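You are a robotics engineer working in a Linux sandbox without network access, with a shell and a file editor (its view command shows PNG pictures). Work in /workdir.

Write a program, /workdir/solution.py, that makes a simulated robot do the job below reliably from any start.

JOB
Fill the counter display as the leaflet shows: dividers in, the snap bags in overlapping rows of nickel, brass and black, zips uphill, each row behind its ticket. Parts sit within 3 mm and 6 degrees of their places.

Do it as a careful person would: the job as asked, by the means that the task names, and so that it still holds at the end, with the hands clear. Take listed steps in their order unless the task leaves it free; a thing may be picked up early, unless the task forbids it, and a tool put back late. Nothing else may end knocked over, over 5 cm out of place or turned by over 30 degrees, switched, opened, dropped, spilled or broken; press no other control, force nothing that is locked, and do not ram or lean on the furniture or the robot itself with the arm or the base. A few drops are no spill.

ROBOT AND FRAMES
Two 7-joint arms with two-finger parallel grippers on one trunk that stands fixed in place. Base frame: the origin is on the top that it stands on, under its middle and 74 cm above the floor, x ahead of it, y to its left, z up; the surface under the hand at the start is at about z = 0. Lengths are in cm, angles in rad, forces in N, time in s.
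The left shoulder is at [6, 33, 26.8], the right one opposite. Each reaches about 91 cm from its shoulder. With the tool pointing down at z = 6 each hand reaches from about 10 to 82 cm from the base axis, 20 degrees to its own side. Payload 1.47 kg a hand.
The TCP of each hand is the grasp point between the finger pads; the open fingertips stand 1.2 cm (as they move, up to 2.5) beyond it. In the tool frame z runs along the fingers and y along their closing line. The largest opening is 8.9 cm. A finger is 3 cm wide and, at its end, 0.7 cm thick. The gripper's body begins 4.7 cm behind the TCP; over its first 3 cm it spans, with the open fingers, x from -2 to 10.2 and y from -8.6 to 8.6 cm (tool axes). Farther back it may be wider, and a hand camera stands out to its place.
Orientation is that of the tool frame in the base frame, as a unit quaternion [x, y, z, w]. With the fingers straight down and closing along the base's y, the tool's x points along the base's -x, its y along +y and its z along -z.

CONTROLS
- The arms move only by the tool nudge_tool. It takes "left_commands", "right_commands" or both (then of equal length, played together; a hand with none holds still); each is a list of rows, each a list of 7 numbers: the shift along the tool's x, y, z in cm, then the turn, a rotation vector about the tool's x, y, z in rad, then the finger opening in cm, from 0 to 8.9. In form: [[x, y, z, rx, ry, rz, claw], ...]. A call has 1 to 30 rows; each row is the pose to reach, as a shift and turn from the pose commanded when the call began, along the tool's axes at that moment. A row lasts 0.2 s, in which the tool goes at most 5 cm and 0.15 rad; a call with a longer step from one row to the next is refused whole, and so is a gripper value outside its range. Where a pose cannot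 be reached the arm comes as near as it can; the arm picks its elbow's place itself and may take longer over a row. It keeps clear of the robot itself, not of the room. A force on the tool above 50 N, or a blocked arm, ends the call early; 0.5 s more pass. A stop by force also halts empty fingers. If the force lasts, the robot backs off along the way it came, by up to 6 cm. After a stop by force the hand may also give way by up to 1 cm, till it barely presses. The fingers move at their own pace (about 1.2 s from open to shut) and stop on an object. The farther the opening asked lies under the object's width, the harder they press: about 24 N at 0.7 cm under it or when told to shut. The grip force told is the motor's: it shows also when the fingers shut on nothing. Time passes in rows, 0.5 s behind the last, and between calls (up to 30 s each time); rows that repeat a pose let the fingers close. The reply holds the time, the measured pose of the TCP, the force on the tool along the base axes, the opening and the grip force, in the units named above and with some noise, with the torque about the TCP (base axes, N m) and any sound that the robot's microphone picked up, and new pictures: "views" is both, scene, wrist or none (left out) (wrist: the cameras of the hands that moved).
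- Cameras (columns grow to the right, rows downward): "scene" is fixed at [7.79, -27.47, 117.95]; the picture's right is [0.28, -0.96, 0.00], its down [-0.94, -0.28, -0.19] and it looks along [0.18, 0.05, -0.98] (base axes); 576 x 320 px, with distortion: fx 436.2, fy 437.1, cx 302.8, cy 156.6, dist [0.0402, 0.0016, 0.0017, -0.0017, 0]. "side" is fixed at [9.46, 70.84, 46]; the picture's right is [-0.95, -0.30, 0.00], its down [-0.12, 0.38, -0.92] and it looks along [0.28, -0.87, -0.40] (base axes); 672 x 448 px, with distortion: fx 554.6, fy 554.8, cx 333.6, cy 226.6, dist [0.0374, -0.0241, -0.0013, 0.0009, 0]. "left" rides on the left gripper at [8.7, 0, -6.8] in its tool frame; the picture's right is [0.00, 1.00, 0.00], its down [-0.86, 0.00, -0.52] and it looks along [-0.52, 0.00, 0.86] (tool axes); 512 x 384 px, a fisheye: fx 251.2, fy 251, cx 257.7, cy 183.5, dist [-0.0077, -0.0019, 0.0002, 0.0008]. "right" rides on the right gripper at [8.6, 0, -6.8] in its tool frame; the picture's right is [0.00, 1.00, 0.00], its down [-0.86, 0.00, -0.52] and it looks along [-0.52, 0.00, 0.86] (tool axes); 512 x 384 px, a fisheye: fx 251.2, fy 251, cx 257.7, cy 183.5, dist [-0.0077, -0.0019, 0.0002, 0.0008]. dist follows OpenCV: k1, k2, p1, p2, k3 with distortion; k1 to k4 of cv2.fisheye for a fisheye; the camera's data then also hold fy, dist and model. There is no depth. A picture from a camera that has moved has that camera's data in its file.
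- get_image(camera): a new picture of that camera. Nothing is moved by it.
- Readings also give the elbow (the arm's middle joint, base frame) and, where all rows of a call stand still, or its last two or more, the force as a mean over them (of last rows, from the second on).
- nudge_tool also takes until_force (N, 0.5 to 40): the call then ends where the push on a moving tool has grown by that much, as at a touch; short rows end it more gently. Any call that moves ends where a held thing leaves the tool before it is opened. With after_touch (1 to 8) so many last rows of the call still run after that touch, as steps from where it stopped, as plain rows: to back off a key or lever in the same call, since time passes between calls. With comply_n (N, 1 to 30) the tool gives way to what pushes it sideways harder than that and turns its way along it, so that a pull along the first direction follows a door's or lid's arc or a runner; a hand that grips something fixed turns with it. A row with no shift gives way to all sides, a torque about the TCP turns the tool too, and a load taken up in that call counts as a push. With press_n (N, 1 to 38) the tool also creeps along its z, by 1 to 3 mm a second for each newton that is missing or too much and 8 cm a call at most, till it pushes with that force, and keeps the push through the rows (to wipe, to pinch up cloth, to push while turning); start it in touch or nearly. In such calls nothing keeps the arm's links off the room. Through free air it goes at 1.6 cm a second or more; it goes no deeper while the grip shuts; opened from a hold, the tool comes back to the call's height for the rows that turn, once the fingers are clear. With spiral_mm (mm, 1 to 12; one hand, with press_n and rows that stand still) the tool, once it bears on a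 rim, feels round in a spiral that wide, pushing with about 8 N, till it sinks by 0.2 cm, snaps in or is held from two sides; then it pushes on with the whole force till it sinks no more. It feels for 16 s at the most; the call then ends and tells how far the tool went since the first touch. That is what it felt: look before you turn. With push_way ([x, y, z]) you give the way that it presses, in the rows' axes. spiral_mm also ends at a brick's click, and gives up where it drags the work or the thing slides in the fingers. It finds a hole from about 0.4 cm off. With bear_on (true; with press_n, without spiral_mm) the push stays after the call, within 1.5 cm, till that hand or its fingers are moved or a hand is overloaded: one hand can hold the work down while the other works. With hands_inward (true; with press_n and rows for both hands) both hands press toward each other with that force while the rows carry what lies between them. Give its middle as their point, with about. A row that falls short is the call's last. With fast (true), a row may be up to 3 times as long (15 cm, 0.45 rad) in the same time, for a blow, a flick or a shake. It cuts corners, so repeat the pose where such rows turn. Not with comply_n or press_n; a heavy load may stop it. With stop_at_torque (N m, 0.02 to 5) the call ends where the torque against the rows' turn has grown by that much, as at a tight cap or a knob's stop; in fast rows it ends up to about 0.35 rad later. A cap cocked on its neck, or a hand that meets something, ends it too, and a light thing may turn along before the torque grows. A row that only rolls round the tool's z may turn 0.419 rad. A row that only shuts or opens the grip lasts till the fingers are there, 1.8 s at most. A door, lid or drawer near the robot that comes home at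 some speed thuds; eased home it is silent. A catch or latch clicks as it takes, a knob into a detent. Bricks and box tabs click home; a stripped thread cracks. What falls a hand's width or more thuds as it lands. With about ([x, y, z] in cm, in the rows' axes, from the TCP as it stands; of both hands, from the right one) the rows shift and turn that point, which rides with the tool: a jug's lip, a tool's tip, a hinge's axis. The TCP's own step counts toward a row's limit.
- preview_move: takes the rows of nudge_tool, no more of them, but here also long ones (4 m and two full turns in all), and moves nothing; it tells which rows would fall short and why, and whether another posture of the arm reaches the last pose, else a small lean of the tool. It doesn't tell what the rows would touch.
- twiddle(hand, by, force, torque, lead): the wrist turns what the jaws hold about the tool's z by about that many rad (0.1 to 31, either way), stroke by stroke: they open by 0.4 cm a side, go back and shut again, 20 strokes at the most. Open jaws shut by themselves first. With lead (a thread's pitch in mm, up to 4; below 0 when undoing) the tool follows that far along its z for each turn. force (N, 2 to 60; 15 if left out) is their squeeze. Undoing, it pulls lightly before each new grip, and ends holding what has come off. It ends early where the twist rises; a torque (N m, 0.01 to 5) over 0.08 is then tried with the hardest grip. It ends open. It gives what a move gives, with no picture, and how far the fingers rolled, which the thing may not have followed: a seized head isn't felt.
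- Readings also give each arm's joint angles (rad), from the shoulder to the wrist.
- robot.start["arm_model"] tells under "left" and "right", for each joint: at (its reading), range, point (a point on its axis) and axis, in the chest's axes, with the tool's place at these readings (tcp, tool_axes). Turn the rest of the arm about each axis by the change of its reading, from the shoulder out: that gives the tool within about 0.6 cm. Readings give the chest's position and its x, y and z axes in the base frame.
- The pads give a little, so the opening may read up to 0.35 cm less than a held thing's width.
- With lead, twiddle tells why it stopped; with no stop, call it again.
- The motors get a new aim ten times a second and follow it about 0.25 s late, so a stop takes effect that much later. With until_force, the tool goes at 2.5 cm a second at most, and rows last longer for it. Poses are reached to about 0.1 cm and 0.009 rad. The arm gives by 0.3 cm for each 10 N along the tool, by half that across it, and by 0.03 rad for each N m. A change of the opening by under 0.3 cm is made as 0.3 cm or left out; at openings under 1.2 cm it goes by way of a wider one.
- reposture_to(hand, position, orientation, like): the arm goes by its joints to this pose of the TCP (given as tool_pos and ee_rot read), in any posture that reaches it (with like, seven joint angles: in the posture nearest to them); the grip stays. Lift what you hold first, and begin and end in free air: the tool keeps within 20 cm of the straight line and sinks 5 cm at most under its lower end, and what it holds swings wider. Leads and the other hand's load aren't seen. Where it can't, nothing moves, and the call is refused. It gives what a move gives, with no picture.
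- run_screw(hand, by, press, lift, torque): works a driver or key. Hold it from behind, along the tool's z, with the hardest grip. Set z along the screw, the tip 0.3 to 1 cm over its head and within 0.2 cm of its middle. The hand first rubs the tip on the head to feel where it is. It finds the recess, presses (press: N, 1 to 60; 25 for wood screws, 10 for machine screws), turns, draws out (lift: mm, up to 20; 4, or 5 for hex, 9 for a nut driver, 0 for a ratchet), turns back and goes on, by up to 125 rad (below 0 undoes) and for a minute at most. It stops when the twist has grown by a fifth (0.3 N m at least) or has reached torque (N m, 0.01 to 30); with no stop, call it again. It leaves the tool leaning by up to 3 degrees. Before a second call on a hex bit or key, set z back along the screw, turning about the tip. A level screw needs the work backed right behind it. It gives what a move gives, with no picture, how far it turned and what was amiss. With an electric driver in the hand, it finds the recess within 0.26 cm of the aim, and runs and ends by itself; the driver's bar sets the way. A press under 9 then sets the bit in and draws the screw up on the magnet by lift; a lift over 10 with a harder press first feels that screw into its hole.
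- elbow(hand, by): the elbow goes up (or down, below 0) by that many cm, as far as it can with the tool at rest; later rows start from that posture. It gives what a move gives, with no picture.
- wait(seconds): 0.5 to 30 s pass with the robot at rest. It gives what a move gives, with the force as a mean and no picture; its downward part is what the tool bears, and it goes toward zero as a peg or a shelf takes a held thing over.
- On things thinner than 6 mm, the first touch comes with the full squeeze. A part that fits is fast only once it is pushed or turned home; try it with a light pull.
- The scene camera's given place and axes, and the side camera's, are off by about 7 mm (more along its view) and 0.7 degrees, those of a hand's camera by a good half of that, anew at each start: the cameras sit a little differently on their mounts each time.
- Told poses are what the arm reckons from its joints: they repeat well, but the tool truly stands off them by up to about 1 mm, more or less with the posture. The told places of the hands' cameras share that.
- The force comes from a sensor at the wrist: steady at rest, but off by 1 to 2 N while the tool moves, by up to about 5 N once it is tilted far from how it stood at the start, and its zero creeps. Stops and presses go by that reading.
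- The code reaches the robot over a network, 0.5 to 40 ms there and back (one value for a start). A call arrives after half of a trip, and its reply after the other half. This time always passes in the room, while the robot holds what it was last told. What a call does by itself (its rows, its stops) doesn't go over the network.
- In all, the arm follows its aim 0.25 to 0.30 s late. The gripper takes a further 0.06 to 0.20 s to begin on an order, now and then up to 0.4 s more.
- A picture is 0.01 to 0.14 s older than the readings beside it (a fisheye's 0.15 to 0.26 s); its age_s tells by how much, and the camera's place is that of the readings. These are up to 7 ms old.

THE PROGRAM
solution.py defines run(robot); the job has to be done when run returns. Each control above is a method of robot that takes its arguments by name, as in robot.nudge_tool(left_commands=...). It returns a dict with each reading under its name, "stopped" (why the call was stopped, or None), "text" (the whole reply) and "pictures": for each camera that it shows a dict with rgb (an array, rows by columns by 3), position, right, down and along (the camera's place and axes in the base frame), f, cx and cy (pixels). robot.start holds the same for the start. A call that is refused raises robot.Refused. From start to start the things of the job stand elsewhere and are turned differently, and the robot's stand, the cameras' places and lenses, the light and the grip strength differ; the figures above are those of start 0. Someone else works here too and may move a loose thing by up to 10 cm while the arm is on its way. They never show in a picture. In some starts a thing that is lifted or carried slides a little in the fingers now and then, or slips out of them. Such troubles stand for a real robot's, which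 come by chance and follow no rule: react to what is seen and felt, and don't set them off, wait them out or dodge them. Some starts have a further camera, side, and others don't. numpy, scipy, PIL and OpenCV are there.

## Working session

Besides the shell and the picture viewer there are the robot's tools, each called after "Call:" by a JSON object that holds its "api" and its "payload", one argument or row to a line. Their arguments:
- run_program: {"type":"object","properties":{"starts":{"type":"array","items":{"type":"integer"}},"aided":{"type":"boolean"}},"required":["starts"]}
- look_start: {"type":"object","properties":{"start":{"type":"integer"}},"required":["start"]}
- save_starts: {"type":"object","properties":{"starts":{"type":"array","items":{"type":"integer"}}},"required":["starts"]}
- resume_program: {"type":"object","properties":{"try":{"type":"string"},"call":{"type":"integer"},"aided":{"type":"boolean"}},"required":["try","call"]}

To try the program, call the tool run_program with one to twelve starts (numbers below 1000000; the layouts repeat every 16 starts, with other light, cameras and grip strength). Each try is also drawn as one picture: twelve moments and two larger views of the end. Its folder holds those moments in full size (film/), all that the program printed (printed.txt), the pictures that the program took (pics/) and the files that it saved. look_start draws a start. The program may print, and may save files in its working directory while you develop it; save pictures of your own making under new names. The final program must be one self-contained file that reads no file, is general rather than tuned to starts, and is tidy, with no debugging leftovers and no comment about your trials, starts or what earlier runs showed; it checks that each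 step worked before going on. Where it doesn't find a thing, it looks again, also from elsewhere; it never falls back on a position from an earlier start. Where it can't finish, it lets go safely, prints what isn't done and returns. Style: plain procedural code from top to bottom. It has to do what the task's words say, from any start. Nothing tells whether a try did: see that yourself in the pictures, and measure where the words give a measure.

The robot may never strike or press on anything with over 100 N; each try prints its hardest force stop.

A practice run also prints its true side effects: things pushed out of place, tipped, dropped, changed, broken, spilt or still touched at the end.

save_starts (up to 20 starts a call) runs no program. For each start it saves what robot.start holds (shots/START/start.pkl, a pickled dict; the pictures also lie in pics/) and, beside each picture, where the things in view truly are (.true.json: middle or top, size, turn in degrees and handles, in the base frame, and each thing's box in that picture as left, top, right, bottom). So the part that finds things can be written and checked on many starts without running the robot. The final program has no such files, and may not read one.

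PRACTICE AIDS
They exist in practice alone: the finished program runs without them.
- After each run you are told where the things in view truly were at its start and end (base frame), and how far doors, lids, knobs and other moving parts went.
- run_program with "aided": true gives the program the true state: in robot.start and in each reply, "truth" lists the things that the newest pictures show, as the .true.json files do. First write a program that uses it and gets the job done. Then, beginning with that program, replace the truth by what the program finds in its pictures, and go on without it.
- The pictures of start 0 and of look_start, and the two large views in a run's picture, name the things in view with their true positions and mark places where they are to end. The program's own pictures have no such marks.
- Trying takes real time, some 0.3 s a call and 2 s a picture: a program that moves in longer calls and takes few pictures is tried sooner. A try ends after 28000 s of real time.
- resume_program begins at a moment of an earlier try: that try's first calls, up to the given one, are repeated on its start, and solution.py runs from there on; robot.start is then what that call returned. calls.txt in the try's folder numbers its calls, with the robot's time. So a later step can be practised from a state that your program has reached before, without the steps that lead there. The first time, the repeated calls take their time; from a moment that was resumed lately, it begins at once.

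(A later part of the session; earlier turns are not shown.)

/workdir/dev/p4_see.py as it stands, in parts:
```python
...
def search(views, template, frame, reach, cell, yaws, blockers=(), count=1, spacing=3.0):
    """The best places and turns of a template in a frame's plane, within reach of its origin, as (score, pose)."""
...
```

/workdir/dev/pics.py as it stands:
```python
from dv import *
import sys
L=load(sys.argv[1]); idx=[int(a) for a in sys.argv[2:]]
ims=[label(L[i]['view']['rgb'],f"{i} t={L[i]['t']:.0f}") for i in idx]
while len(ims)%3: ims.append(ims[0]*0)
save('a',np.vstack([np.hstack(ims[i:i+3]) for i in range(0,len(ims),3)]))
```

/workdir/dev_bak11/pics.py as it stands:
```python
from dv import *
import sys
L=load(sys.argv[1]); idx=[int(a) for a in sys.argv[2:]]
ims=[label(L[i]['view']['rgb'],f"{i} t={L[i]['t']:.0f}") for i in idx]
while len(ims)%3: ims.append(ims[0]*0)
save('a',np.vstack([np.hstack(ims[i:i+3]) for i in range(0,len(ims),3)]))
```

```bash
cd /workdir; sed -n 460,893p dev/p5_job.py
```

```text
    goals = [shifted(source, length * way) for length in (4, 6.5) for way in RING]
    goals.sort(key=lambda goal: -bare(st['view'], goal) - 0.05 * min(clearance(goal[0] + Z, tall_solids(st)), 9))
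    return [goal for goal in goals[:12] if choose(st, part, goal, targets)][:5] or goals[:2]


# ---------------------------------------------------------------- things that have fallen

def find_bag(st, part, place):
    """The pose of the middle of a bag's pile that lies near a place, on the table or on top of something, or None."""
    top = look_any(st, place, 30)
    if not top:
        return None
    if apart(place, st['display'][0]) < 18:
        track_display(st, top)
    seated = [apply(st['display'], spot[0]) + 1.2 * Z for kind, spot in st['done']
              if kind['kind'] == 'bag' and COLOUR[kind['finish']] == COLOUR[part['finish']]]
    found = search([top], part['pattern'], flat_pose(*place[:2], 0, 1), 16, 0.2, part['yaws'], tall_solids(st), 12)
    found = [(score - apart(pose[0], place) / 50 - 0.5 * any(apart(pose[0], spot) < 3.2 for spot in seated), pose)
             for score, pose in found if score > 0.4]
    note('  stray?', ['%.2f (%.0f,%.0f)' % (s, *p[0][:2]) for s, p in found])  #dbg
    for _, rough in sorted(found, key=lambda f: -f[0])[:4]:
        views = [look_any(st, rough[0] + Z, 21, yaw_of(rough[1]) + side * np.pi / 2 + np.array([0, -0.4, 0.4]), -0.1)
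                 for side in (-1, 1)]
        st['around'] = [top] + [view for view in views if view]
        for pose in search_space(st['around'], part['fallen']['pattern'], rough[0], 1.2, st['dice'], tall_solids(st))[:1]:
            note('  stray level', pose[0], np.degrees(yaw_of(pose[1])).round(), pose[1][:, 2], truth_list(part))  #dbg
            askew = abs(wrap(yaw_of(pose[1]) - yaw_of(st['display'][1]), np.pi)) > 0.35
            another = not in_display(st, pose[0]) and pose[0][2] < 1.7 and wrong_finish(part, st['around'], level(pose))
            if not another and all(np.linalg.norm((pose[0] - spot) * [1, 1, 2 * askew]) > 2.4 for spot in seated):
                return pose
    return None


def all_round(st, place):
    """Slanting pictures of a place from four sides."""
    views = []
    for hand in (st['main'], other(st['main'])):
        if len(views) < 3:
            sides = [look(st, hand, place + 2 * Z, 25, side * np.pi / 2 + np.array([0, -0.4, 0.4]), 0.0) for side in range(4)]
            views += [view for view in sides if view]
    return views


def seated_plates(st):
    return solids_of([(part, spot) for part, spot in st['done'] if part['kind'] != 'bag'], st['display'])


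def find_plate(st, part, place):
    """The pose of a plate that has fallen near a place, whichever way it lies or stands, or None."""
    seated = seated_plates(st)
    for _ in range(2):
        views = st['around'] = all_round(st, place * [1, 1, 0])
        roughs = views and search_space(views, part['fallen']['pattern'], place, 7, st['dice'], tall_solids(st) + seated)
        fits = [fit_plate(part, views, rough) for rough in roughs[:8]]
        fits = [(sure - apart(pose[0], place) / 60, pose) for sure, pose in fits
                if sure > 0.55 and clearance(pose[0], seated) > 0]
        if not fits:
            return None
        pose = max(fits, key=lambda f: f[0])[1]
        note('  fallen', pose[0], 'up', pose[1][:, 1], 'normal', pose[1][:, 2], truth_list(part))  #dbg
        if apart(pose[0], place) < 8:
            break
        place = pose[0]
    return shifted(level(pose), 0.12 * Z) if pose[0][2] < 0.33 and pose[1][2, 2] > 0.98 else pose


def clutter(st, points):
    """From 0 to 1, how much there is on the table at the points, by the two pictures that show it barest."""
    return 1 - np.sort(np.nan_to_num([values_at(view, BARE, points) for view in st['around']]), 0)[-2:].mean(0)


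def finger_places(part, at):
    """Where the open fingers come down beside a fallen part."""
    span = part['fallen']['span']
    aside = span / 2 + np.array([0.6, 1.0, 1.4])
    points = apply(at, corners(np.linspace(-1.4, 1.4, 5), np.r_[-aside, aside], (fingertip(span) - 0.6,)))
    return points - (points[:, 2:] - points[:, 2].min()) * Z


def plate_goals(st, part, pose):
    """Places near a lying plate with bare table on the way and beside its edges, the best first; with a turn, if need be."""
    points, _, weights = part['fallen']['pattern']
    body = apply(pose, points[weights > 0]) * [1, 1, 0]
    own = [solid((body + np.r_[0.2 * RING - Z, 0.2 * RING + Z][:, None]).reshape(-1, 3))]
    grips = [chain(pose, grip) for _, grip in part['fallen']['pinches']]
    fingers = np.array([finger_places(part, at) for at in grips]) * [1, 1, 0]
    reachable = pose[1][2, 2] < 0.95 or any(reach_for(st, st['main'], at, 7.4, 5.6) for at in grips)

    def cost(shift):
        swept, beside = (np.where(distances(p[..., None, :], own)[0] < 0.5, 0.25, clutter(st, p))
                         for p in (body + np.linspace(shift / 5, shift, 5)[:, None], fingers + shift))
        downhill = np.clip(2 * pose[1][:, 2] @ shift / np.linalg.norm(shift), -0.5, 0.3)
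        return 2 * swept.mean() + beside.mean(1).min() + np.linalg.norm(shift) / 40 - downhill

    shifts = sorted((length * way for length in (2, 3.5, 5, 7) for way in RING), key=cost)
    note('  goals', ['%s %.2f' % (s[:2], cost(s)) for s in shifts[:3]])  #dbg
    return [flat_pose(*(pose[0] + shift)[:2], 0 if reachable else 0.8, pose[0][2]) for shift in shifts[:4]]


def in_display(st, place):
    return (np.abs(apply(invert(st['display']), place)[:2]) < (12.6, 11.4)).all()


def pinches(st, part, pose):
    """Ways to pinch a fallen part with nothing else between the fingers, as (hand, grip, tool's pose, postures)."""
    span = part['fallen']['span']
    swept = corners(np.linspace(-1.5, 1.5, 7), np.linspace(-span / 2 - 1.5, span / 2 + 1.5, 40), (fingertip(span),))
    walls = [placed(st['display'], wall) for wall in DISPLAY_SOLIDS[1:5]] + seated_plates(st)
    ways = []
    for penalty, grip in part['fallen']['pinches']:
        at = chain(pose, grip)
        crowded = 0 if part['kind'] == 'bag' or in_display(st, at[0]) else clutter(st, finger_places(part, at)).mean()
        while clearance(apply(at, swept), walls) < 0.05:
            at, penalty = shifted(at, 0.1 * Z), penalty + 0.6
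        for hand in HANDS if crowded < 0.25 + 0.02 * part['failures'] else ():
            options = reach_for(st, hand, at, span + 1.4, 5.6)
            if options:
                cost = penalty + 8 * crowded + options[0][0] + 2 * (hand != st['main'])
                ways.append((cost + part['failures'] * st['dice'].random() / 2, hand, grip, at, options))
    return [way[1:] for way in sorted(ways, key=lambda w: w[0])]


def pinch(st, part, pose, hand, at, options):
    """Take hold of a fallen part by two opposite edges and lift it. Returns the tool's pose in the part's frame."""
    span = part['fallen']['span']
    take_over(st, hand)
    set_gap(st, hand, span + 1.2)
    approach(st, hand, at, options)
    short = lower(st, hand, at, 4)
    if short > 1.6 or set_gap(st, hand, span - part['fallen']['squeeze']) < span - part['fallen']['give']:
        note('  pinch missed %.2f' % short, gap_now(st, hand), st['now'][hand + '_contact_force'])  #dbg
        let_go(st, hand, span + 1.2)
        part['missed'] = True
        raise Setback(f"the fingers missed the {part['name']}")
    note('  pinched %.2f' % short, gap_now(st, hand), st['now'][hand + '_grip_force'], st['now'][hand + '_contact_force'])  #dbg
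    grip = chain(invert(pose), st['aim'][hand])
    take_up(st, {**part, 'release': span + 1.0}, hand, apply(invert(grip), part['fallen']['pattern'][0]), st['aim'][hand])
    lift(st, hand)
    return grip


def backed(pose):
    return chain(pose, (-9 * Z, np.eye(3)))


def plan_meeting(st, part, giver, grip, targets):
    """Where the hands can meet with a plate between them, as (the giver's pose, the other hand's plan, its pose)."""
    best, least = None, np.inf
    for x, y, yaw in ((x, y, yaw) for x in (32, 40, 25) for y in (0, -10, 10) for yaw in (0, -0.5, 0.5)):
        plate = np.array([x, y, 16.0]), turn(Z, yaw + np.pi * (giver == 'left')) @ turn(X, np.pi / 4 - grip[1][1, 2] / 3)
        offer, upright = chain(plate, grip), chain(plate, part['fallen']['upright'])
        gives = postures(st, giver, [backed(offer), offer], part['fallen']['span'] + 1.4)
        plan = gives and gives[0][0] < least and choose(st, part, upright, targets, [other(giver)])
        takes = plan and postures(st, plan[0], [backed(chain(upright, plan[1])), chain(upright, plan[1])], 4.0)
        if takes and gives[0][0] + takes[0][0] < least:
            best, least = (offer, plan, chain(upright, plan[1])), gives[0][0] + takes[0][0]
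        if least < 1:
            break
    return best


def beside_other(st, hand, move):
    """Make a move of one hand while the other stays where it is."""
    joints = joints_now(st, other(hand))
    tool, pivots, _ = forward(st['arms'][other(hand)], joints)
    st['tall'].append(solid(np.r_[apply(tool, hand_points(gap_now(st, other(hand)))), pivots[3:] + 5 * Z, pivots[3:] - 5 * Z]))
    st['working'], index = hand, len(st['tall']) - 1
    done = move()
    del st['tall'][index]
    return done


def hand_over(st, part, giver, offer, plan, take):
    """Pass a plate that is pinched by its edges to the other hand, which takes it by its faces."""
    taker, load = plan[0], st['load']
    if not travel(st, giver, offer, postures(st, giver, [offer, backed(offer)], gap_now(st, giver))):
        raise Setback(f"the {giver} hand can't get there")
    st['load'], st['dropped'] = None, flat_pose(*offer[0][:2], 0)
    set_gap(st, taker, 4.0)
    options = postures(st, taker, [backed(take), take], 4.0)
    near = beside_other(st, taker, lambda: travel(st, taker, backed(take), options))
    taken = near and slide(st, taker, take, 0.8) and grasp(st, part, taker)
    note('  hand-over', near, taken, gap_now(st, taker), st['now'][taker + '_contact_force'], truth_snap(st, taker, part))  #dbg
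    keeper, leaver = (taker, giver) if taken else (giver, taker)
    set_gap(st, leaver, load['release'] if taken else 4.0)
    if near:
        slide(st, leaver, backed(st['aim'][leaver]), 1.5)
    beside_other(st, leaver, lambda: park(st, leaver))
    st['working'] = keeper
    if not taken:
        st['load'] = load
        raise Setback(f"the {taker} hand can't take the {part['name']} over")
    homes = [pose for kind, pose in st['emptied'] if kind['name'] == part['name']] or [chain(st['display'], plan[3])]
    take_up(st, part, taker, apply(invert(plan[1]), part['points']), chain(homes[0], plan[1]))


def stand_up(st, part, pose, targets):
    """Bring a lying plate to one of the targets, by way of both hands, or else draw it to where there is more room.

    Returns that target, or None."""
    ready = pose[1][2, 2] > 0.8 and (in_display(st, pose[0]) or not part['missed'])
    for giver, grip, at, options in pinches(st, part, pose) if ready else ():
        meeting = other(giver) in st['hands'] and plan_meeting(st, part, giver, grip, targets)
        if meeting:
            offer, plan, take = meeting
            taker = plan[0]
            if taker not in st['calibrated']:
                calibrate_hand(st, taker)
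            depth = (pinch(st, part, pose, giver, at, options)[0] - grip[0]) @ grip[1][:, 2]
            hand_over(st, part, giver, chain(offer, (depth * Z, np.eye(3))), plan, take)
            deliver(st, part, taker, invert(plan[1]), plan[3])
            return plan[3]
    goal = drag(st, flat_pose(*pose[0][:2], 0, pose[0][2]), 0.15, plate_goals(st, part, pose))
    st['dropped'], part['missed'] = goal or st['dropped'], False
    return None


def lift_off(st, part, pose):
    """Lift a bag off whatever it has fallen on and lay it where a bag has been. Returns its new pose."""
    places = [turned(place, half) for kind, place in st['emptied'][::-1] for half in (0, np.pi)
              if kind['kind'] == 'bag' and not in_display(st, place[0]) and apart(place[0], pose[0]) > 8]
    part['missed'] = True
    for hand, _, at, options in pinches(st, part, pose):
        for place in places:
            back = chain(shifted(place, Z), chain(invert(pose), at))
            if reach_for(st, hand, back, 6.2, 5.6):
                pinch(st, part, pose, hand, at, options)
                set_down(st, hand, back)
                part['missed'] = False
                return place
    raise Setback(f"the fallen {part['name']} is out of reach")


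def in_lane(st, part, seat):
    """A bag's pose near a seat in the display, from the pictures around it, as (score, pose)."""
    return search(st['around'], PILE_RIM[COLOUR[part['finish']]], seat, (1.6, 2.6), 0.1, degrees(-24, 24, 2))[0]


def take_back(st, part, pose, targets):
    """Get a fallen bag one step nearer to the open table. Returns its pose there, or None.

    The fingers fit beside a bag in a lane only when it lies straight in the middle, so it is first drawn there."""
    seat, tier = min(((chain(st['display'], bag_spot(finish, tier)), tier) for finish in FINISHES for tier in range(3)),
                     key=lambda s: apart(apply(s[0], 0.5 * Y), pose[0]))
    skew = wrap(yaw_of(pose[1]) - yaw_of(seat[1]), np.pi)
    low = in_display(st, pose[0]) and apply(invert(seat), pose[0])[2] < 2.4
    if not (part['missed'] or low and abs(skew) < 0.35):
        return lift_off(st, part, flat_pose(*pose[0][:2], yaw_of(pose[1]), pose[0][2]))
    part['missed'] = False
    if not in_display(st, pose[0]):
        drag(st, shifted(level(pose), pose[0][2] * Z), 0.8, bag_goals(st, part, level(pose), targets))
        return None
    seen = in_lane(st, part, seat)[1]
    shift, rot = chain(invert(seat), seen)
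    straight = chain(seat, (shift[1] * Y, np.eye(3)))
    note('  lane', shift, np.degrees(yaw_of(rot)), np.degrees(skew), low)  #dbg
    if low and abs(shift[0]) < 0.25 and abs(yaw_of(rot)) < 0.13 and not 0.35 < abs(skew) < 1.3:
        narrow = {**bag(part['finish'], tier), 'open': (5.4, 5.2), 'seen from above': 0 * X, 'failures': part['failures']}
        return relay(st, narrow, straight, targets)
    middle, skew = (pose[0], np.clip(skew, -0.6, 0.6)) if 0.35 < abs(skew) < 1.3 else (apply(seen, 0.9 * Z), yaw_of(rot))
    drag(st, flat_pose(*middle[:2], yaw_of(seat[1]) + skew, middle[2]), 1.2,
         [flat_pose(*apply(straight, 0.9 * Z)[:2], yaw_of(seat[1]), middle[2])])
    return None


# ---------------------------------------------------------------- the job

def spot_of(part, target):
    """Where a part comes to rest; a bag is let go a little uphill of that."""
    return chain(target, (-part['lead'] * Y, np.eye(3)))


def sits_right(seat, score, pose, leeway):
    """Whether a bag rests on its seat. With its zip downhill, the pile would lie farther up."""
    shift, rot = chain(invert(seat), pose)
    note('  misfit %.2f' % score, shift, np.degrees(yaw_of(rot)).round(), leeway)  #dbg
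    return score > 0.25 and abs(shift[0]) < leeway and abs(shift[1] - 0.35) < 0.8 and abs(yaw_of(rot)) < 0.36 * leeway


def bring(st, part, source, plan):
    """Carry a part to its target. Returns that target, or None if the part hasn't come to rest there."""
    hand, target = plan[0], plan[3]
    if hand not in st['calibrated']:
        calibrate_hand(st, hand)
    note(part['name'], 'at', source[0], 'plan', plan[0], plan[1][1][:, 2], plan[2][0][1])  #dbg
    deliver(st, part, hand, pick(st, part, source, plan), target)
    view = snap(st, hand)
    track_display(st, view, trust=0.5)
    note('  TRUE', truth_in_display(part, spot_of(part, target)))  #dbg
    seat = chain(st['display'], spot_of(part, target))
    if part['kind'] == 'bag' and not sits_right(seat, *fit_pile(view, part, seat, 1.2, 14), 0.65):
        st['dropped'] = level(seat)
        return None
    return target


def attempt_bag(st, part, targets):
    """Take a bag one step on from where it is thought to be. Returns the target that it is now on, or None."""
    fallen = st['dropped'] and find_bag(st, part, st['dropped'][0])
    on_table = not fallen or fallen[0][2] < 1.7 and not in_display(st, fallen[0])
    source = on_table and inspect(st, part, level(fallen or part['near']))
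    if fallen and not source:
        seat = chain(st['display'], spot_of(part, targets[0][1]))
        if np.linalg.norm(fallen[0] - apply(seat, [0, 0.35, 0.9])) < 1.3 and sits_right(seat, *in_lane(st, part, seat), 0.25):
            return targets[0][1]
        st['dropped'] = level(fallen)
        place = take_back(st, part, fallen, targets)
        if place:
            part['near'], st['dropped'] = place, None
        return None
    part['near'], st['dropped'] = source, None
    plan = source and choose(st, part, source, targets)
    if plan and part['failures'] % 4 != 3:
        return bring(st, part, source, plan)
    if source:
        part['near'] = ((not plan and relay(st, part, source, targets))
                        or drag(st, source, 1.7, bag_goals(st, part, source, targets)))
    return None


def attempt_plate(st, part, targets):
    """Take a divider or ticket one step on from where it is thought to be. Returns the target that it is now on, or None."""
    source = None if st['dropped'] else inspect(st, part, part['near'])
    if not source:
        fallen = find_plate(st, part, (st['dropped'] or part['near'])[0])
        if fallen and fallen[1][2, 1] < 0.66:
            st['dropped'] = level(fallen)
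            return stand_up(st, part, fallen, targets)
        source = fallen and chain(fallen, part['fallen']['upright'])
        in_slot = source[0][2] < 0.6 and source[1][2, 2] > 0.98 if source else st['dropped']
        source = (in_slot and inspect(st, part, level(source or part['near']))) or source
    if source and part['kind'] == 'ticket' and source[1][:, 1] @ source[0] < 0:
        source = turned(source, np.pi)
    plan = source and choose(st, part, source, targets)
    part['near'] = st['dropped'] = plan and level(source)
    return plan and bring(st, part, source, plan)


def bag_spot(finish, tier):
    rot = turn(X, SLOPE)
    return np.array([LANE_X[finish], RAMP_Y[tier], FLOOR_Z]) + rot @ [0, 3.5, 0.12], rot


def free_spots(st, part):
    """Where the part may go, as (cost, pose in the display's frame)."""
    if part['kind'] == 'bag':
        return [(0, bag_spot(part['finish'], part['tier']))]
    if part['kind'] == 'ticket':
        return [(4 * half, flat_pose(LANE_X[part['finish']], POCKET_Y, half * np.pi, 0.2)) for half in (0, 1)]
    free = [x for x in (-SLOT_X, SLOT_X) if all(abs(spot[0][0] - x) > 1 for _, spot in st['done'])]
    return [(0, flat_pose(x, 0.9, yaw, 0.2)) for x in free for yaw in (np.pi / 2, -np.pi / 2)]


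def fill(st, part):
    """Fetch a part and put it in its place."""
    targets = [(cost, chain(spot, (part['lead'] * Y, np.eye(3)))) for cost, spot in free_spots(st, part)]
    attempt = attempt_bag if part['kind'] == 'bag' else attempt_plate
    part['failures'], part['missed'], st['dropped'] = 0, False, None
    for guess in guesses(st, part, targets[0][1]):
        part['near'], limit = guess, min(part['failures'] + 10, MOST_FAILURES)
        while part['near'] and part['failures'] < limit:
            try:
                target = attempt(st, part, targets)
                if target:
                    st['done'].append((part, spot_of(part, target)))
                    return
            except Setback as reason:
                note('SETBACK', reason)  #dbg
                if 'slipped' in str(reason): after_slip(st, part)  #dbg
                put_back(st)
            part['failures'] += bool(part['near'])
        if part['failures'] == MOST_FAILURES:
            break
    raise Setback(f"no {part['name']} can be found and brought to its place")


def check_dividers(st):
    """Feel whether the dividers are still home after the bags have gone in between them, and press them down if not."""
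    for part, spot in [done for done in st['done'] if done[0]['kind'] == 'divider']:
        for force in (4, 12, 4, 20, 4):
            plan = choose(st, part, chain(st['display'], spot), [(0, spot)], st['calibrated'])
            if not plan:
                break
            hand, top = plan[0], touching(chain(chain(st['display'], spot), plan[1]), spot[0][2] + part['top'])
            if not travel(st, hand, shifted(top, 5 * Z), plan[2]):
                break
            high = press_top(st, hand, top, force)
            rise(st, hand, top[0][2] + 5)
            if force == 4 and high < 0.25:
                break
        else:
            raise Setback("a divider stands too high and won't go down")


def begin(robot):
    start = robot.start
    st = {'robot': robot, 'now': start, 'arms': {h: read_arm(start, h) for h in HANDS}, 'dice': np.random.default_rng(0),
          'gap': dict.fromkeys(HANDS, 8.9), 'mount': {h: np.zeros(6) for h in HANDS}, 'calibrated': [], 'hands': HANDS,
          'working': None, 'load': None, 'surveyed': False, 'display': None, 'dropped': None,
          'tall': [], 'refused': [], 'emptied': [], 'falls': [], 'done': []}
    st['aim'] = {h: pose_now(st, h) for h in HANDS}
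    st['lens'] = {h: chain(invert(st['aim'][h]), make_view(start['pictures'][h])['told']) for h in HANDS}
    st['stand'] = stand_solids(st)
    return st


def withdraw(st):
    """Put down whatever is still held and take the hand away from the display."""
    try:
        put_back(st)
        if st['working'] and not park(st, st['working']):
            rise(st, st['working'], HIGH)
    except (Setback, st['robot'].Refused) as reason:
        print("The hand can't be taken away:", reason)


def run(robot):
    st = begin(robot)
    watch(st)  #dbg
    dividers = [divider(), divider()]
    bags = [bag(finish, tier) for tier in (2, 1, 0) for finish in FINISHES]
    tickets = [ticket(finish) for finish in ('brass', 'black', 'nickel')]
    try:
        survey(st)
        for part in dividers + bags:
            fill(st, part)
        check_dividers(st)
        for part in tickets:
            fill(st, part)
    except (Setback, robot.Refused) as reason:
        print('Not finished:', reason)
        print('Not in place:', ', '.join(part['name'] for part in (dividers + bags + tickets)[len(st['done']):]))
    withdraw(st)
    finish_log(st)  #dbg
```

```bash
cd /workdir/dev; python pics.py 045_start61 61 62; grep -n "TICKET\b\|TICKET =" p*.py | head; grep -n "def ticket" -A25 p4_see.py | head -60
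```

```text
362:def ticket(finish):
363-    """Each finish has a layer in which it stands out from the wood, as brighter (1) or darker (-1).
364-
365-    A ticket that lies flat is so thin that only the corners of leaning fingers get hold of it."""
366-    colour, layer, sign = {'nickel': (GREY, TINT, 1), 'brass': (YELLOW, HAZE, -1), 'black': (DARK, LIGHT, -1)}[finish]
367-    rim = [edge([3.03 * end, 0, 1.8], [3.03 * end, 0, 3.9], -sign * end * X, layer, 3) for end in (-1, 1)]
368-    rim.append(edge([-2.8, 0, 4.13], [2.8, 0, 4.13], -sign * Z, layer, 5))
369-    held = []
370-    for end in (-X, X):
371-        held += [edge(3 * end + 0.7 * Z, 3 * end + 3.7 * Z, Y, layer, 3, -0.1 * sign, end),
372-                 edge(3 * end + [0, -0.05, 0.4], 3 * end + [0, 0.05, 0.4], -sign * end, layer, 1, 0, 4 * end),
373-                 edge(0.2 * end + 4 * Z, 2.8 * end + 4 * Z, Y, layer, 4, -0.1 * sign),
374-                 edge(3 * end + [0, -0.05, 4], 3 * end + [0, 0.05, 4], -sign * end, layer, 1, 0, -4 * end)]
375-    pinches = [(8 * (0.7 - lean), grip_on(-np.pi / 2, -lean, (0, -1.1 + 1.5 * np.cos(lean), -0.6), fingertip(6.0)))
376-               for lean in (0.7, 0.5)]
377-    return {'name': finish + ' ticket', 'kind': 'ticket', 'finish': finish,
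378-            'fallen': {**fallen_plate(TICKET_RIM, colour, layer, sign), 'span': 6.0, 'give': 0.18, 'pinches': pinches},
379-            'pattern': pattern((TICKET_FACE, colour, 1), (TICKET_AROUND, colour, -1.2)),
380-            'yaws': degrees(0, 175, 5), 'look': (20, 0.25, (1.25, 1.57, 1.9)),
381-            'edges': np.vstack(rim), 'held edges': np.vstack(held), 'seen from above': 0 * Y,
382-            'top edges': top_edges([(-2.7, 2.7, 4.0)], 0.1 if finish == 'black' else -0.1),
383-            'grips': [(3 * abs(pitch), grip_on(heading, pitch, (2.4 * np.cos(heading) * -pitch, 0, 2.1)))
384-                      for heading in (0, np.pi) for pitch in (0, -0.25, 0.25, -0.5, 0.5, -0.7)],
385-            'open': (2.0, 1.6), 'shut': 0.0, 'widths': (0.12, 0.255), 'release': 1.3, 'camera floor': 5.6, 'lead': 0, 'aside': -1.6,
386-            'way in': ((-1.6, 4.0), (0, 1.8), (0, -0.1)), 'allowed': 0.55, 'top': 4.0, 'tries': ((0, 0), (0.2, 0), (-0.2, 0)),
387-            'points': corners((-3, 0, 3), (0,), (0.4, 4.0)),
```

```bash
cd /workdir; awk '$0 ~ /4[89][0-9]\.|50[0-9]\./' runs/045_start61/calls.txt | cut -c1-200 | head -40; head -5 runs/045_start61/calls.txt; cat dev/pics.py; sed -n 1,290p dev/p2_arm.py
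```

```text
365 480.5 s nudge_tool
366 481.9 s nudge_tool
367 483.0 s nudge_tool
368 484.1 s nudge_tool
369 485.4 s reposture_to
370 487.0 s reposture_to
371 487.0 s preview_move
372 488.0 s wait
373 488.1 s get_image
374 489.3 s nudge_tool
375 490.3 s wait
376 490.3 s get_image
377 491.6 s nudge_tool
378 493.4 s nudge_tool
379 494.6 s nudge_tool
380 495.7 s nudge_tool
381 496.9 s nudge_tool
382 497.6 s nudge_tool
383 499.3 s nudge_tool
384 500.4 s nudge_tool
385 502.5 s reposture_to
386 505.6 s reposture_to
387 506.7 s wait
388 506.7 s get_image
389 507.8 s reposture_to
1 1.5 s nudge_tool
2 2.3 s nudge_tool
3 2.3 s get_image
4 6.1 s reposture_to
5 8.8 s reposture_to
from dv import *
import sys
L=load(sys.argv[1]); idx=[int(a) for a in sys.argv[2:]]
ims=[label(L[i]['view']['rgb'],f"{i} t={L[i]['t']:.0f}") for i in idx]
while len(ims)%3: ims.append(ims[0]*0)
save('a',np.vstack([np.hstack(ims[i:i+3]) for i in range(0,len(ims),3)]))
# ---------------------------------------------------------------- arms

CARRY_FLOOR = 7.5
HIGH = 33.0
WALL_X = 71.0
RING = turn(Z, np.arange(16) * np.pi / 8) @ X
# Posture families: the joint that is held, its value, a seed for the wrist's bend, and a cost.
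FAMILIES = ((2, 0.0, 1.2, 0.0), (4, 2.5, -0.7, 0.5), (4, -2.5, -0.7, 0.5), (2, 0.7, 1.2, 0.7), (2, -0.7, 1.2, 0.7),
            (4, 2.0, -0.9, 1.0), (4, -2.0, -0.9, 1.0), (4, 2.85, -0.5, 0.6), (4, -2.85, -0.5, 0.6))


class Setback(Exception):
    """A step didn't work out."""


def read_arm(start, hand):
    model = start['arm_model'][hand]
    chest = np.array(start['chest position'], float), np.array(start['chest axes'], float).T
    axes = np.array(model['axis']) @ chest[1].T
    tool = apply(chest, model['tcp']), Rotation.from_matrix(chest[1] @ np.array(model['tool_axes']).T).as_matrix()
    points = apply(chest, model['point'])
    base = points[0] * [1, 1, 0]
    return {'zero': np.array(model['at']), 'range': np.array(model['range']), 'points': points, 'tool': tool,
            'axes': axes / np.linalg.norm(axes, axis=1)[:, None], 'base': base,
            'parked': solid(base + np.r_[11 * RING + 15 * Z, 11 * RING + 65 * Z])}


def forward(arm, joints):
    """The tool's pose, and a point and the axis of each joint, for one posture or a row of postures."""
    rot, shift = np.eye(3), np.zeros(3)
    points, axes = np.zeros((2, *joints.shape, 3))
    for i in range(7):
        points[..., i, :], axes[..., i, :] = rot @ arm['points'][i] + shift, rot @ arm['axes'][i]
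        rot = rot @ turn(arm['axes'][i], joints[..., i] - arm['zero'][i])
        shift = points[..., i, :] - rot @ arm['points'][i]
    return (rot @ arm['tool'][0] + shift, rot @ arm['tool'][1]), points, axes


def inverse(arm, pose, seed, held_joint):
    """Joints that reach the pose from the seed with one joint held, or None."""
    joints = np.array(seed, float)
    free = [i for i in range(7) if i != held_joint]
    for _ in range(30):
        (p, rot), points, axes = forward(arm, joints)
        miss = np.r_[(pose[0] - p) / 30, rotvec(pose[1] @ rot.T)]
        if np.abs(miss).max() < 3e-4:
            joints[[0, 2, 4, 6]] = wrap(joints[[0, 2, 4, 6]])
            return joints
        jac = np.r_[np.cross(axes, p - points).T / 30, axes.T][:, free]
        step = np.linalg.solve(jac.T @ jac + 1e-4 * np.eye(6), jac.T @ miss)
        joints[free] += step * min(1, 0.4 / np.abs(step).max())
    return None


def family_seed(arm, pose, family):
    joint, value, bend, _ = family
    wrist = pose[0] - 22 * pose[1][:, 2] - arm['base']
    seed = np.array([0, -0.6 + np.hypot(*wrist[:2]) / 45, 0, 3.4 - np.hypot(*wrist[:2]) / 32, 0, bend, 0])
    seed[joint] = value
    now = forward(arm, seed)[0][0] - arm['base']
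    seed[0] = wrap(np.arctan2(wrist[1], wrist[0]) - np.arctan2(now[1], now[0])) * np.sign(arm['axes'][0][2])
    rest = forward(arm, seed)[0][1].T @ pose[1]
    seed[6] = np.arctan2(rest[1, 0] - rest[0, 1], rest[0, 0] + rest[1, 1])
    seed[6] *= np.sign(arm['axes'][6] @ arm['tool'][1][:, 2])
    return seed


def strain(arm, joints):
    """How near a posture is to a joint's end or to a singular pose; inf where it is unusable."""
    if joints is None:
        return np.inf
    margin = np.minimum(joints - arm['range'][:, 0], arm['range'][:, 1] - joints)
    if margin.min() < 0.04 or joints[3] < 0.6 or joints[1] < -1.35 or abs(joints[0]) > 2.3:
        return np.inf
    return (3 * np.exp(-margin / 0.07).sum() + 4 * np.exp(-(joints[5] / 0.27) ** 2)
            + 3 * np.exp(-(joints[3] - 0.6) / 0.15) + 2 * max(0, -joints[1] - 0.9))


def fingertip(gap):
    """How far the fingertips stand beyond the TCP at this opening."""
    return np.sqrt(5.5 ** 2 - (gap / 2 - 0.894) ** 2) - 3.0


def hand_points(gap):
    """Points on the outside of the fingers, knuckles, body, camera and wrist, in the tool's frame."""
    g, tip = gap / 2, fingertip(gap)
    rings = [(1.5, g + 0.75, tip), (1.7, g + 1.6, tip - 3.7), (1.3, g + 4.1, tip - 6.1),
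             (2.2, 5.6, -4.7), (3.0, 5.8, -9), (3.2, 3.2, -15), (3.5, 3.5, -21), (4.5, 4.5, -27)]
    points = [corners((-a, 0, a), (-b, b), (z,)) for a, b, z in rings]
    camera = [corners((x,), (-1.9, 1.9), (z,)) for x, z in ((7.3, -7.5), (10.2, -5.9), (10.2, -9))]
    wrist = [corners((-4.5, 4.5), (0,), (-15, -21, -27)), corners((0,), (-4.5, 4.5), (-15, -21))]
    return np.vstack(points + camera + wrist)


def stand_solids(st):
    """The arms' columns, with the distance that the robot keeps from them, the camera post and the back wall."""
    columns = [solid(st['arms'][h]['base'] + np.r_[7.9 * RING - Z, 7.9 * RING + 33 * Z]) for h in HANDS]
    return columns + [solid(np.r_[6 * RING - Z, 6 * RING + 6 * Z]), solid(corners((-11, 9.5), (-4, 4), (7, 13.5))),
                      solid(np.r_[3.5 * RING, 3.5 * RING + [-14, 0, 65]]),
                      solid(corners((WALL_X, WALL_X + 60), (-200, 200), (0, 200)))]


def tall_solids(st):
    return st['stand'] + st['tall']


def margins(st, hand, joints, points):
    """For each posture: the hand's height, and how far it and the elbow keep from the upper arms and tall things."""
    (place, rot), pivots, axes = forward(st['arms'][hand], joints)
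    cloud = points @ rot.transpose(0, 2, 1) + place[:, None]
    upper = pivots[:, None, 1] + np.clip((cloud - pivots[:, None, 1]) @ axes[:, 2, :, None], 0, 30) * axes[:, None, 2]
    elbow = pivots[:, None, 3] + 7 * np.r_[np.eye(3), -np.eye(3)]
    return np.stack([cloud[..., 2].min(1), np.linalg.norm(cloud - upper, axis=2).min(1) - 8,
                     *distances(np.concatenate([cloud, elbow], 1), [st['arms'][other(hand)]['parked'], *tall_solids(st)])], 1)


def postures(st, hand, poses, gap):
    """Postures that take the hand through the poses with local moves, as (cost, joints at the first)."""
    arm, points = st['arms'][hand], hand_points(gap)
    if any(clearance(apply(pose, points), tall_solids(st)) < 0 or apart(pose[0] - 24 * pose[1][:, 2], arm['base']) > 73
           for pose in poses):
        return []
    found = []
    for family in FAMILIES:
        if len(found) >= 2 and family[3] > min(f[0] for f in found):
            continue
        path = [inverse(arm, poses[0], family_seed(arm, poses[0], family), family[0])]
        for pose in poses[1:]:
            path.append(None if path[-1] is None else inverse(arm, pose, path[-1], family[0]))
        cost = max(strain(arm, joints) for joints in path)
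        if cost < np.inf and np.ptp(path, axis=0).max() < 1.3:
            room = margins(st, hand, np.array(path), points)[:, 1:].min()
            if room >= 0:
                found.append((cost + family[3] + 2 * np.exp(-room / 0.7), path[0]))
    return sorted(found, key=lambda f: f[0])


def other(hand):
    return HANDS[1 - HANDS.index(hand)]


def joints_now(st, hand):
    return np.array(st['now'][hand + '_joint angles'])


def pose_now(st, hand):
    now = st['now']
    return np.array(now[hand + '_tool_pos'], float), Rotation.from_quat(now[hand + '_ee_rot']).as_matrix()


def gap_now(st, hand):
    return st['now'][hand + '_finger_gap']


def effort(a, b):
    return 0.15 * np.abs(a - b).max(-1) + 0.06 * np.abs(a - b).sum(-1)


def sway(st, hand, a, b):
    """A cost for tipping a load far over on the way between two postures, as happens when the wrist flips."""
    return 8 * max(0, 0.85 + forward(st['arms'][hand], (a + b) / 2)[0][1][2, 2])


def settle(st, hand, reply, aim):
    """Take note of a move's outcome. Returns whether the hand got to its aim; raises Setback if it lost its load."""
    st['now'] = reply
    arrived = not reply['stopped'] and np.linalg.norm(aim[0] - pose_now(st, hand)[0]) < 0.6
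    st['aim'][hand] = aim if arrived else pose_now(st, hand)
    if st['load'] and ('left the tool' in (reply['stopped'] or '') or gap_now(st, hand) < st['load']['least gap']):
        name, st['load'], st['dropped'] = st['load']['name'], None, flat_pose(*st['aim'][hand][0][:2], 0)
        st['falls'].append((name, st['dropped']))
        raise Setback(f'the {name} slipped out of the fingers')
    return arrived


def rows_to(st, hand, pose, step):
    """The first call's rows on the straight way to the pose, and whether they get there."""
    shift, rot = chain(invert(st['aim'][hand]), pose)
    move = np.r_[shift, rotvec(rot)]
    count = int(np.ceil(max(1, np.linalg.norm(shift) / step, np.linalg.norm(move[3:]) / min(0.12, step * 0.15))))
    return [[*map(float, move * k / count), st['gap'][hand]] for k in range(1, min(count, 30) + 1)], count <= 30


def slide(st, hand, pose, step=3.0, **guard):
    """Move the tool straight to the pose. Returns whether it got there without a stop."""
    while True:
        rows, last = rows_to(st, hand, pose, step)
        aim = chain(st['aim'][hand], (np.array(rows[-1][:3]), rotmat(np.array(rows[-1][3:6]))))
        arrived = settle(st, hand, st['robot'].nudge_tool(**{hand + '_commands': rows}, **guard), aim)
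        if last or not arrived:
            return arrived


def can_slide(st, hand, pose):
    rows = rows_to(st, hand, pose, 1.5)[0]
    return 'fall short' not in st['robot'].preview_move(**{hand + '_commands': rows})['text']


def set_gap(st, hand, gap):
    """Open or shut the fingers. Returns the opening that they reach."""
    if gap != st['gap'][hand]:
        st['gap'][hand] = float(gap)
        st['now'] = st['robot'].nudge_tool(**{hand + '_commands': [[0, 0, 0, 0, 0, 0, float(gap)]]})
    return gap_now(st, hand)


def route(st, hand, goal, points):
    """Postures that lead clear of everything from where the arm is to the goal, or None."""
    start, limits = joints_now(st, hand), st['arms'][hand]['range']
    ends = margins(st, hand, np.array([start, goal]), points).min(0)
    floor = CARRY_FLOOR if st['surveyed'] else HIGH - 5
    least = np.minimum(ends - 0.2, [floor] + [2.0] * (len(ends) - 1))

    def clear(a, b):
        return (margins(st, hand, np.linspace(a, b, 4 + int(9 * np.abs(a - b).max())), points) > least).all()

    if clear(start, goal):
        return [goal]
    stops = []
    for near, far in ((start, goal), (goal, start)):
        detours = st['dice'].normal(size=(70, 7)) * [0.3, 0.3, 0.3, 0.3, 0.3, 0.3, 0.4] - [0, 0, 0, 0.3, 0, 0, 0]
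        share, size = st['dice'].uniform([[0], [0.3]], [[0.6], [1.5]], (70, 2, 1)).transpose(1, 0, 2)
        tries = np.clip(near + (far - near) * share ** 2 / 0.6 + detours * size, limits[:, 0] + 0.1, limits[:, 1] - 0.1)
        stops.append([near] + [q for q in tries if strain(st['arms'][hand], q) < 5 and clear(near, q)])
    pairs = sorted(((a, b) for a in stops[0] for b in stops[1]),
                   key=lambda p: effort(start, p[0]) + effort(*p) + effort(p[1], goal)
                   + 0.25 * ((p[0] is not start) + (p[1] is not goal)))
    for a, b in pairs[1:500]:
        if clear(a, b):
            return [q for q in (a, b) if q is not start and q is not goal] + [goal]
    return None


def swing(st, hand, joints, pose=None, splits=3):
    """Go by the joints to a posture, in shorter pieces where the robot won't take it whole. Returns whether it did."""
    robot, here = st['robot'], joints_now(st, hand)
    pose = pose or forward(st['arms'][hand], joints)[0]
    try:
        reply = robot.reposture_to(hand=hand, position=pose[0].tolist(), like=joints.tolist(),
                                   orientation=Rotation.from_matrix(pose[1]).as_quat().tolist())
    except robot.Refused:
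        if np.abs(joints - here).max() < 0.5 or not splits:
            return np.abs(joints - here).max() < 1.2 and can_slide(st, hand, pose) and slide(st, hand, pose)
        return swing(st, hand, (here + joints) / 2, None, splits - 1) and swing(st, hand, joints, pose, splits - 1)
    arrived = settle(st, hand, reply, pose)
    if reply['stopped'] and 'left the tool' not in reply['stopped']:
        place = st['aim'][hand][0]
        st['tall'].append(solid(np.r_[place + 6 * RING + 3 * Z, place * [1, 1, 0] + 6 * RING]))
        rise(st, hand, place[2] + 8)
    return arrived


def travel(st, hand, pose, options):
    """Take the hand through free air to the pose, in the best of the given postures. Returns whether it got there."""
    take_over(st, hand)
    points = np.vstack([hand_points(gap_now(st, hand)), st['load']['points'] if st['load'] else np.zeros((0, 3))])
    here = joints_now(st, hand)
    options = sorted(options, key=lambda o: o[0] + effort(o[1], here) + bool(st['load']) * sway(st, hand, o[1], here))
    for _, goal in (options[:3] * 2)[:4]:
        path = route(st, hand, goal, points)
        note('  route', path and len(path), goal) if not path or len(path) > 1 else 0  #dbg
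        if path and all(swing(st, hand, joints, pose if joints is goal else None) for joints in path):
            return True
    return False


def rise(st, hand, height, step=3.0):
    here = st['aim'][hand]
    if here[0][2] < height - 0.2:
        slide(st, hand, shifted(here, (height - here[0][2]) * Z), step)


def park(st, hand):
    """Swing an arm out to its own side, above everything on the table."""
    base = st['arms'][hand]['base']
    side = np.sign(base[1])
    rise(st, hand, 12)
    tries = [(base + [10, 44 * side, HIGH], tool_down(side * heading)) for heading in (0, -1.5, 3, -3)]
    options = [(o[0] + effort(o[1], joints_now(st, hand)), pose, o) for pose in tries
               for o in postures(st, hand, [pose], 8.9)[:1]]
    return any(travel(st, hand, pose, [o]) for _, pose, o in sorted(options, key=lambda o: o[0]))


def take_over(st, hand):
    """Only one arm works at a time; the other is parked."""
    if st['working'] != hand:
        st['working'] = other(hand)
        if not park(st, other(hand)):
            raise Setback(f"the {other(hand)} arm can't get out of the way")
        st['working'] = hand
```

View /workdir/v/a.png

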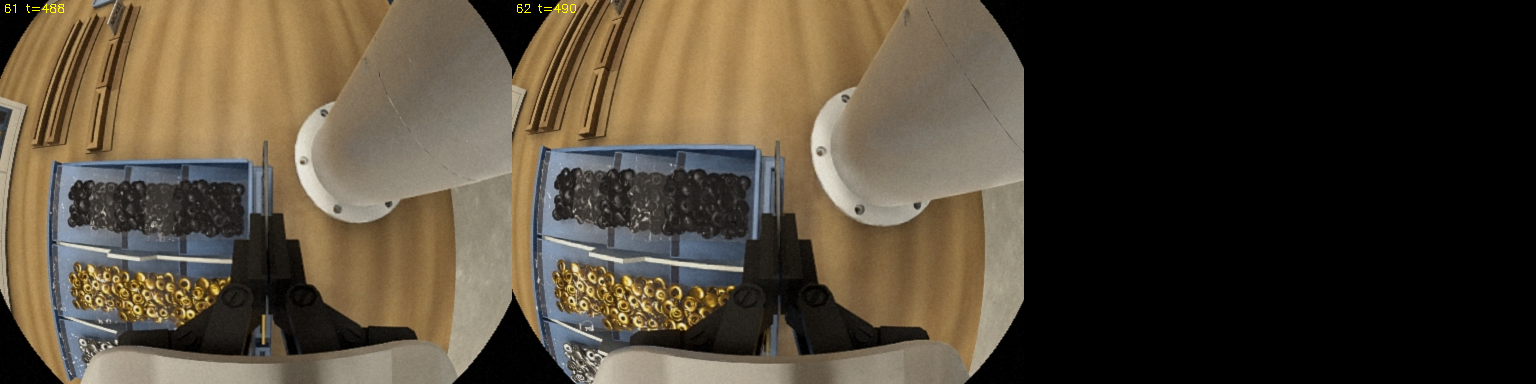

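```bash
cd /workdir; python - <<'E'
import glob,re
n=0;rows=[]
for f in sorted(glob.glob('runs/0[234]*_start*/notes.txt')):
    cur=None
    for l in open(f):
        m=re.search(r'\] (\w+ ticket|divider) at',l)
        if m: cur=m.group(1)
        m=re.search(r'held ([\d.]+) (\d+) \[([^\]]*)\] \[([^\]]*)\](.*)',l)
        if m and cur and 'ticket' in cur:
            n+=1
            s=[float(x) for x in re.findall(r'-?[\d.]+',m.group(3))]
            t=re.search(r'TRUE \[([^\]]*)\]',l)
            tz=[float(x) for x in re.findall(r'-?[\d.]+',t.group(1))] if t else None
            if (abs(s[2])>0.3 and float(m.group(1))>=0.6) or (tz and abs(tz[2])>0.3):
                rows.append((f[5:-10],cur,l.strip()[:130]))
print(n,len(rows))
for r in rows: print(*r)
E
```

```text
368 21
022_start22 nickel ticket [74|594]   held 1.00 4 [-0.12  0.04 -0.47] [-0.02 -0.00 -0.30] 0.2 TRUE [-0.19  0.05 -0.17] tilt 0
034_start112 nickel ticket [128|898]   held 0.50 2 [ 0.03  0.01 -0.56] [-0.03 -0.00  0.06] 0.2 TRUE [ 0.15  0.03 -0.33] tilt 0
034_start112 nickel ticket [129|900]   held 0.75 3 [ 0.02  0.02 -0.57] [-0.04 -0.00  0.14] 0.2 TRUE [ 0.08 -0.00 -0.41] tilt 0
034_start126 nickel ticket [46|356]   held 0.00 0 [0.00 0.00 0.00] [0.00 0.00 0.00] 0.21 TRUE [-0.03 -0.04 -0.38] tilt 0
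034_start126 nickel ticket [47|358]   held 0.00 0 [0.00 0.00 0.00] [0.00 0.00 0.00] 0.21 TRUE [-0.01  0.03 -0.39] tilt 0
035_start116 brass ticket [47|384]   held 0.00 0 [0.00 0.00 0.00] [0.00 0.00 0.00] 0.21 TRUE [0.10 0.03 0.31] tilt 0
035_start116 brass ticket [48|387]   held 0.00 0 [0.00 0.00 0.00] [0.00 0.00 0.00] 0.21 TRUE [0.17 0.03 0.31] tilt 0
035_start137 brass ticket [29|214]   held 0.00 0 [0.00 0.00 0.00] [0.00 0.00 0.00] 0.2 TRUE [-0.02  0.01 -0.35] tilt 0
035_start137 brass ticket [30|217]   held 0.00 0 [0.00 0.00 0.00] [0.00 0.00 0.00] 0.2 TRUE [ 0.00 -0.01 -0.33] tilt 0
043_start174 black ticket [62|526]   held 1.00 4 [ 0.05 -0.01 -0.50] [-0.03 -0.00 -0.10] 0.2 TRUE
043_start174 black ticket [63|528]   held 1.00 4 [ 0.05 -0.02 -0.50] [-0.02 -0.00 -0.12] 0.2 TRUE
044_start186 black ticket [69|573]   held 1.00 5 [ 0.11  0.14 -0.51] [-0.03  0.00 -0.89] 0.2 TRUE
044_start186 black ticket [70|576]   held 0.80 4 [ 0.08  0.12 -0.41] [-0.03  0.00 -0.05] 0.2 TRUE
044_start188 nickel ticket [73|572]   held 0.75 3 [-0.01 -0.05 -0.47] [ 0.03 -0.00 -0.31] 0.2 TRUE
044_start191 brass ticket [55|460]   held 1.00 4 [ 0.04 -0.01 -0.53] [-0.02  0.00 -0.06] 0.19 TRUE
044_start191 brass ticket [56|462]   held 1.00 4 [ 0.05 -0.01 -0.65] [-0.03  0.00 -0.06] 0.19 TRUE
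045_start108 brass ticket [74|771]   held 1.00 4 [ 0.22 -0.02 -0.00] [-0.02  0.00 -0.13] 0.2 TRUE [-0.03  0.03 -0.45] tilt 0
045_start108 brass ticket [75|773]   held 1.00 4 [ 0.19 -0.02 -0.00] [-0.02  0.00 -0.16] 0.2 TRUE [ 0.05  0.02 -0.43] tilt 1
045_start55 nickel ticket [73|595]   held 1.00 3 [-0.23  0.01 -0.00] [ 0.01 -0.00 -0.05] 0.2 TRUE [ 0.01 -0.00 -0.40] tilt 0
045_start55 nickel ticket [74|598]   held 1.00 3 [-0.23  0.01 -0.00] [-0.01 -0.00 -0.04] 0.2 TRUE [ 0.04  0.03 -0.36] tilt 0
045_start61 black ticket [62|490]   held 0.60 3 [-0.03  0.12 -0.99] [-0.03 -0.00  0.34] 0.2 TRUE [-0.02 -0.03 -0.03] tilt 0
```

```bash
cd /workdir; grep -v 'plate?' runs/045_start108/notes.txt | grep -n 'SETBACK\|fallen\|pinch\|hand-over\|drag\|TRUE \[.*yaw\|misfit' | cut -c1-170 | head -80; cat runs/045_start108/printed.txt | tail -3
```

```text
19:[11|70]   TRUE [4.16 0.93 2.90] yaw 0 tilt 0
36:[16|111]   TRUE [-4.06  0.98  2.90] yaw 0 tilt 0
47:[20|147]   TRUE [-8.29  6.54  3.20] yaw 0 tilt 22
48:[20|147]   misfit 0.60 [ 0.30  0.55 -0.00] 2.0 0.65
58:[24|182]   TRUE [-0.06  6.51  3.20] yaw 0 tilt 22
59:[24|182]   misfit 0.46 [ 0.00  0.75 -0.00] -1.0 0.65
69:[28|215]   TRUE [8.23 6.68 3.20] yaw 1 tilt 22
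70:[28|215]   misfit 0.55 [ 0.15  0.15 -0.00] 3.0 0.65
80:[32|251]   TRUE [-8.26  0.73  3.20] yaw 0 tilt 22
81:[32|251]   misfit 0.45 [-0.30  0.50  0.00] 1.0 0.65
91:[34|270] SETBACK the fingers missed the brass bag
99:[38|298]   TRUE [-0.04  0.80  3.20] yaw 0 tilt 22
100:[38|298]   misfit 0.50 [-0.05  0.75  0.00] 1.0 0.65
110:[42|334]   TRUE [8.17 0.85 3.20] yaw 1 tilt 23
111:[42|334]   misfit 0.50 [0.15 0.05 0.00] 3.0 0.65
120:[46|363]   TRUE [-8.33 -5.08  3.20] yaw 0 tilt 22
121:[46|363]   misfit 0.45 [0.30 0.35 0.00] 1.0 0.65
129:[48|383] SETBACK the right hand can't get there
145:[49|413] SETBACK the left hand can't get there
161:[50|440] SETBACK the left hand can't get there
177:[51|468] SETBACK the left hand can't get there
191:[52|495] SETBACK the left hand can't get there
205:[53|521] SETBACK the left hand can't get there
219:[54|547] SETBACK the left hand can't get there
228:[55|573]   drag left [2.49 6.01 0.00] [0.10 0.05 0.01] [0.1, 0.6, 1.0]
229:[55|578]   dragged [ 2.33  5.62 -0.08] [-0.2, -0.5, 9.6]
241:[59|622]   TRUE [ 0.06 -5.00  3.20] yaw 1 tilt 22
242:[59|622]   misfit 0.68 [-0.10  0.65  0.00] -1.0 0.65
252:[63|655]   TRUE [ 8.29 -4.95  3.20] yaw 0 tilt 22
253:[63|655]   misfit 0.52 [0.15 0.10 0.00] 3.0 0.65
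274:[67|729] SETBACK the brass ticket has fallen over
275:[71|745]   fallen [ 49.09 -18.47   2.65] up [ 0.03 -0.01  1.00] normal [-1.00  0.09  0.03] [([49.2, -18.5, 2.4], 86.0, 0)]
292:[76|794]   TRUE [  0.01 -10.43   2.40] yaw -180 tilt 0
310:[89|862]   TRUE [  8.25 -10.38   2.40] yaw 1 tilt 0
325:[95|904]   TRUE [ -8.04 -10.61   2.40] yaw 1 tilt 0
real 1672 s, 96 pictures, 14 done
```

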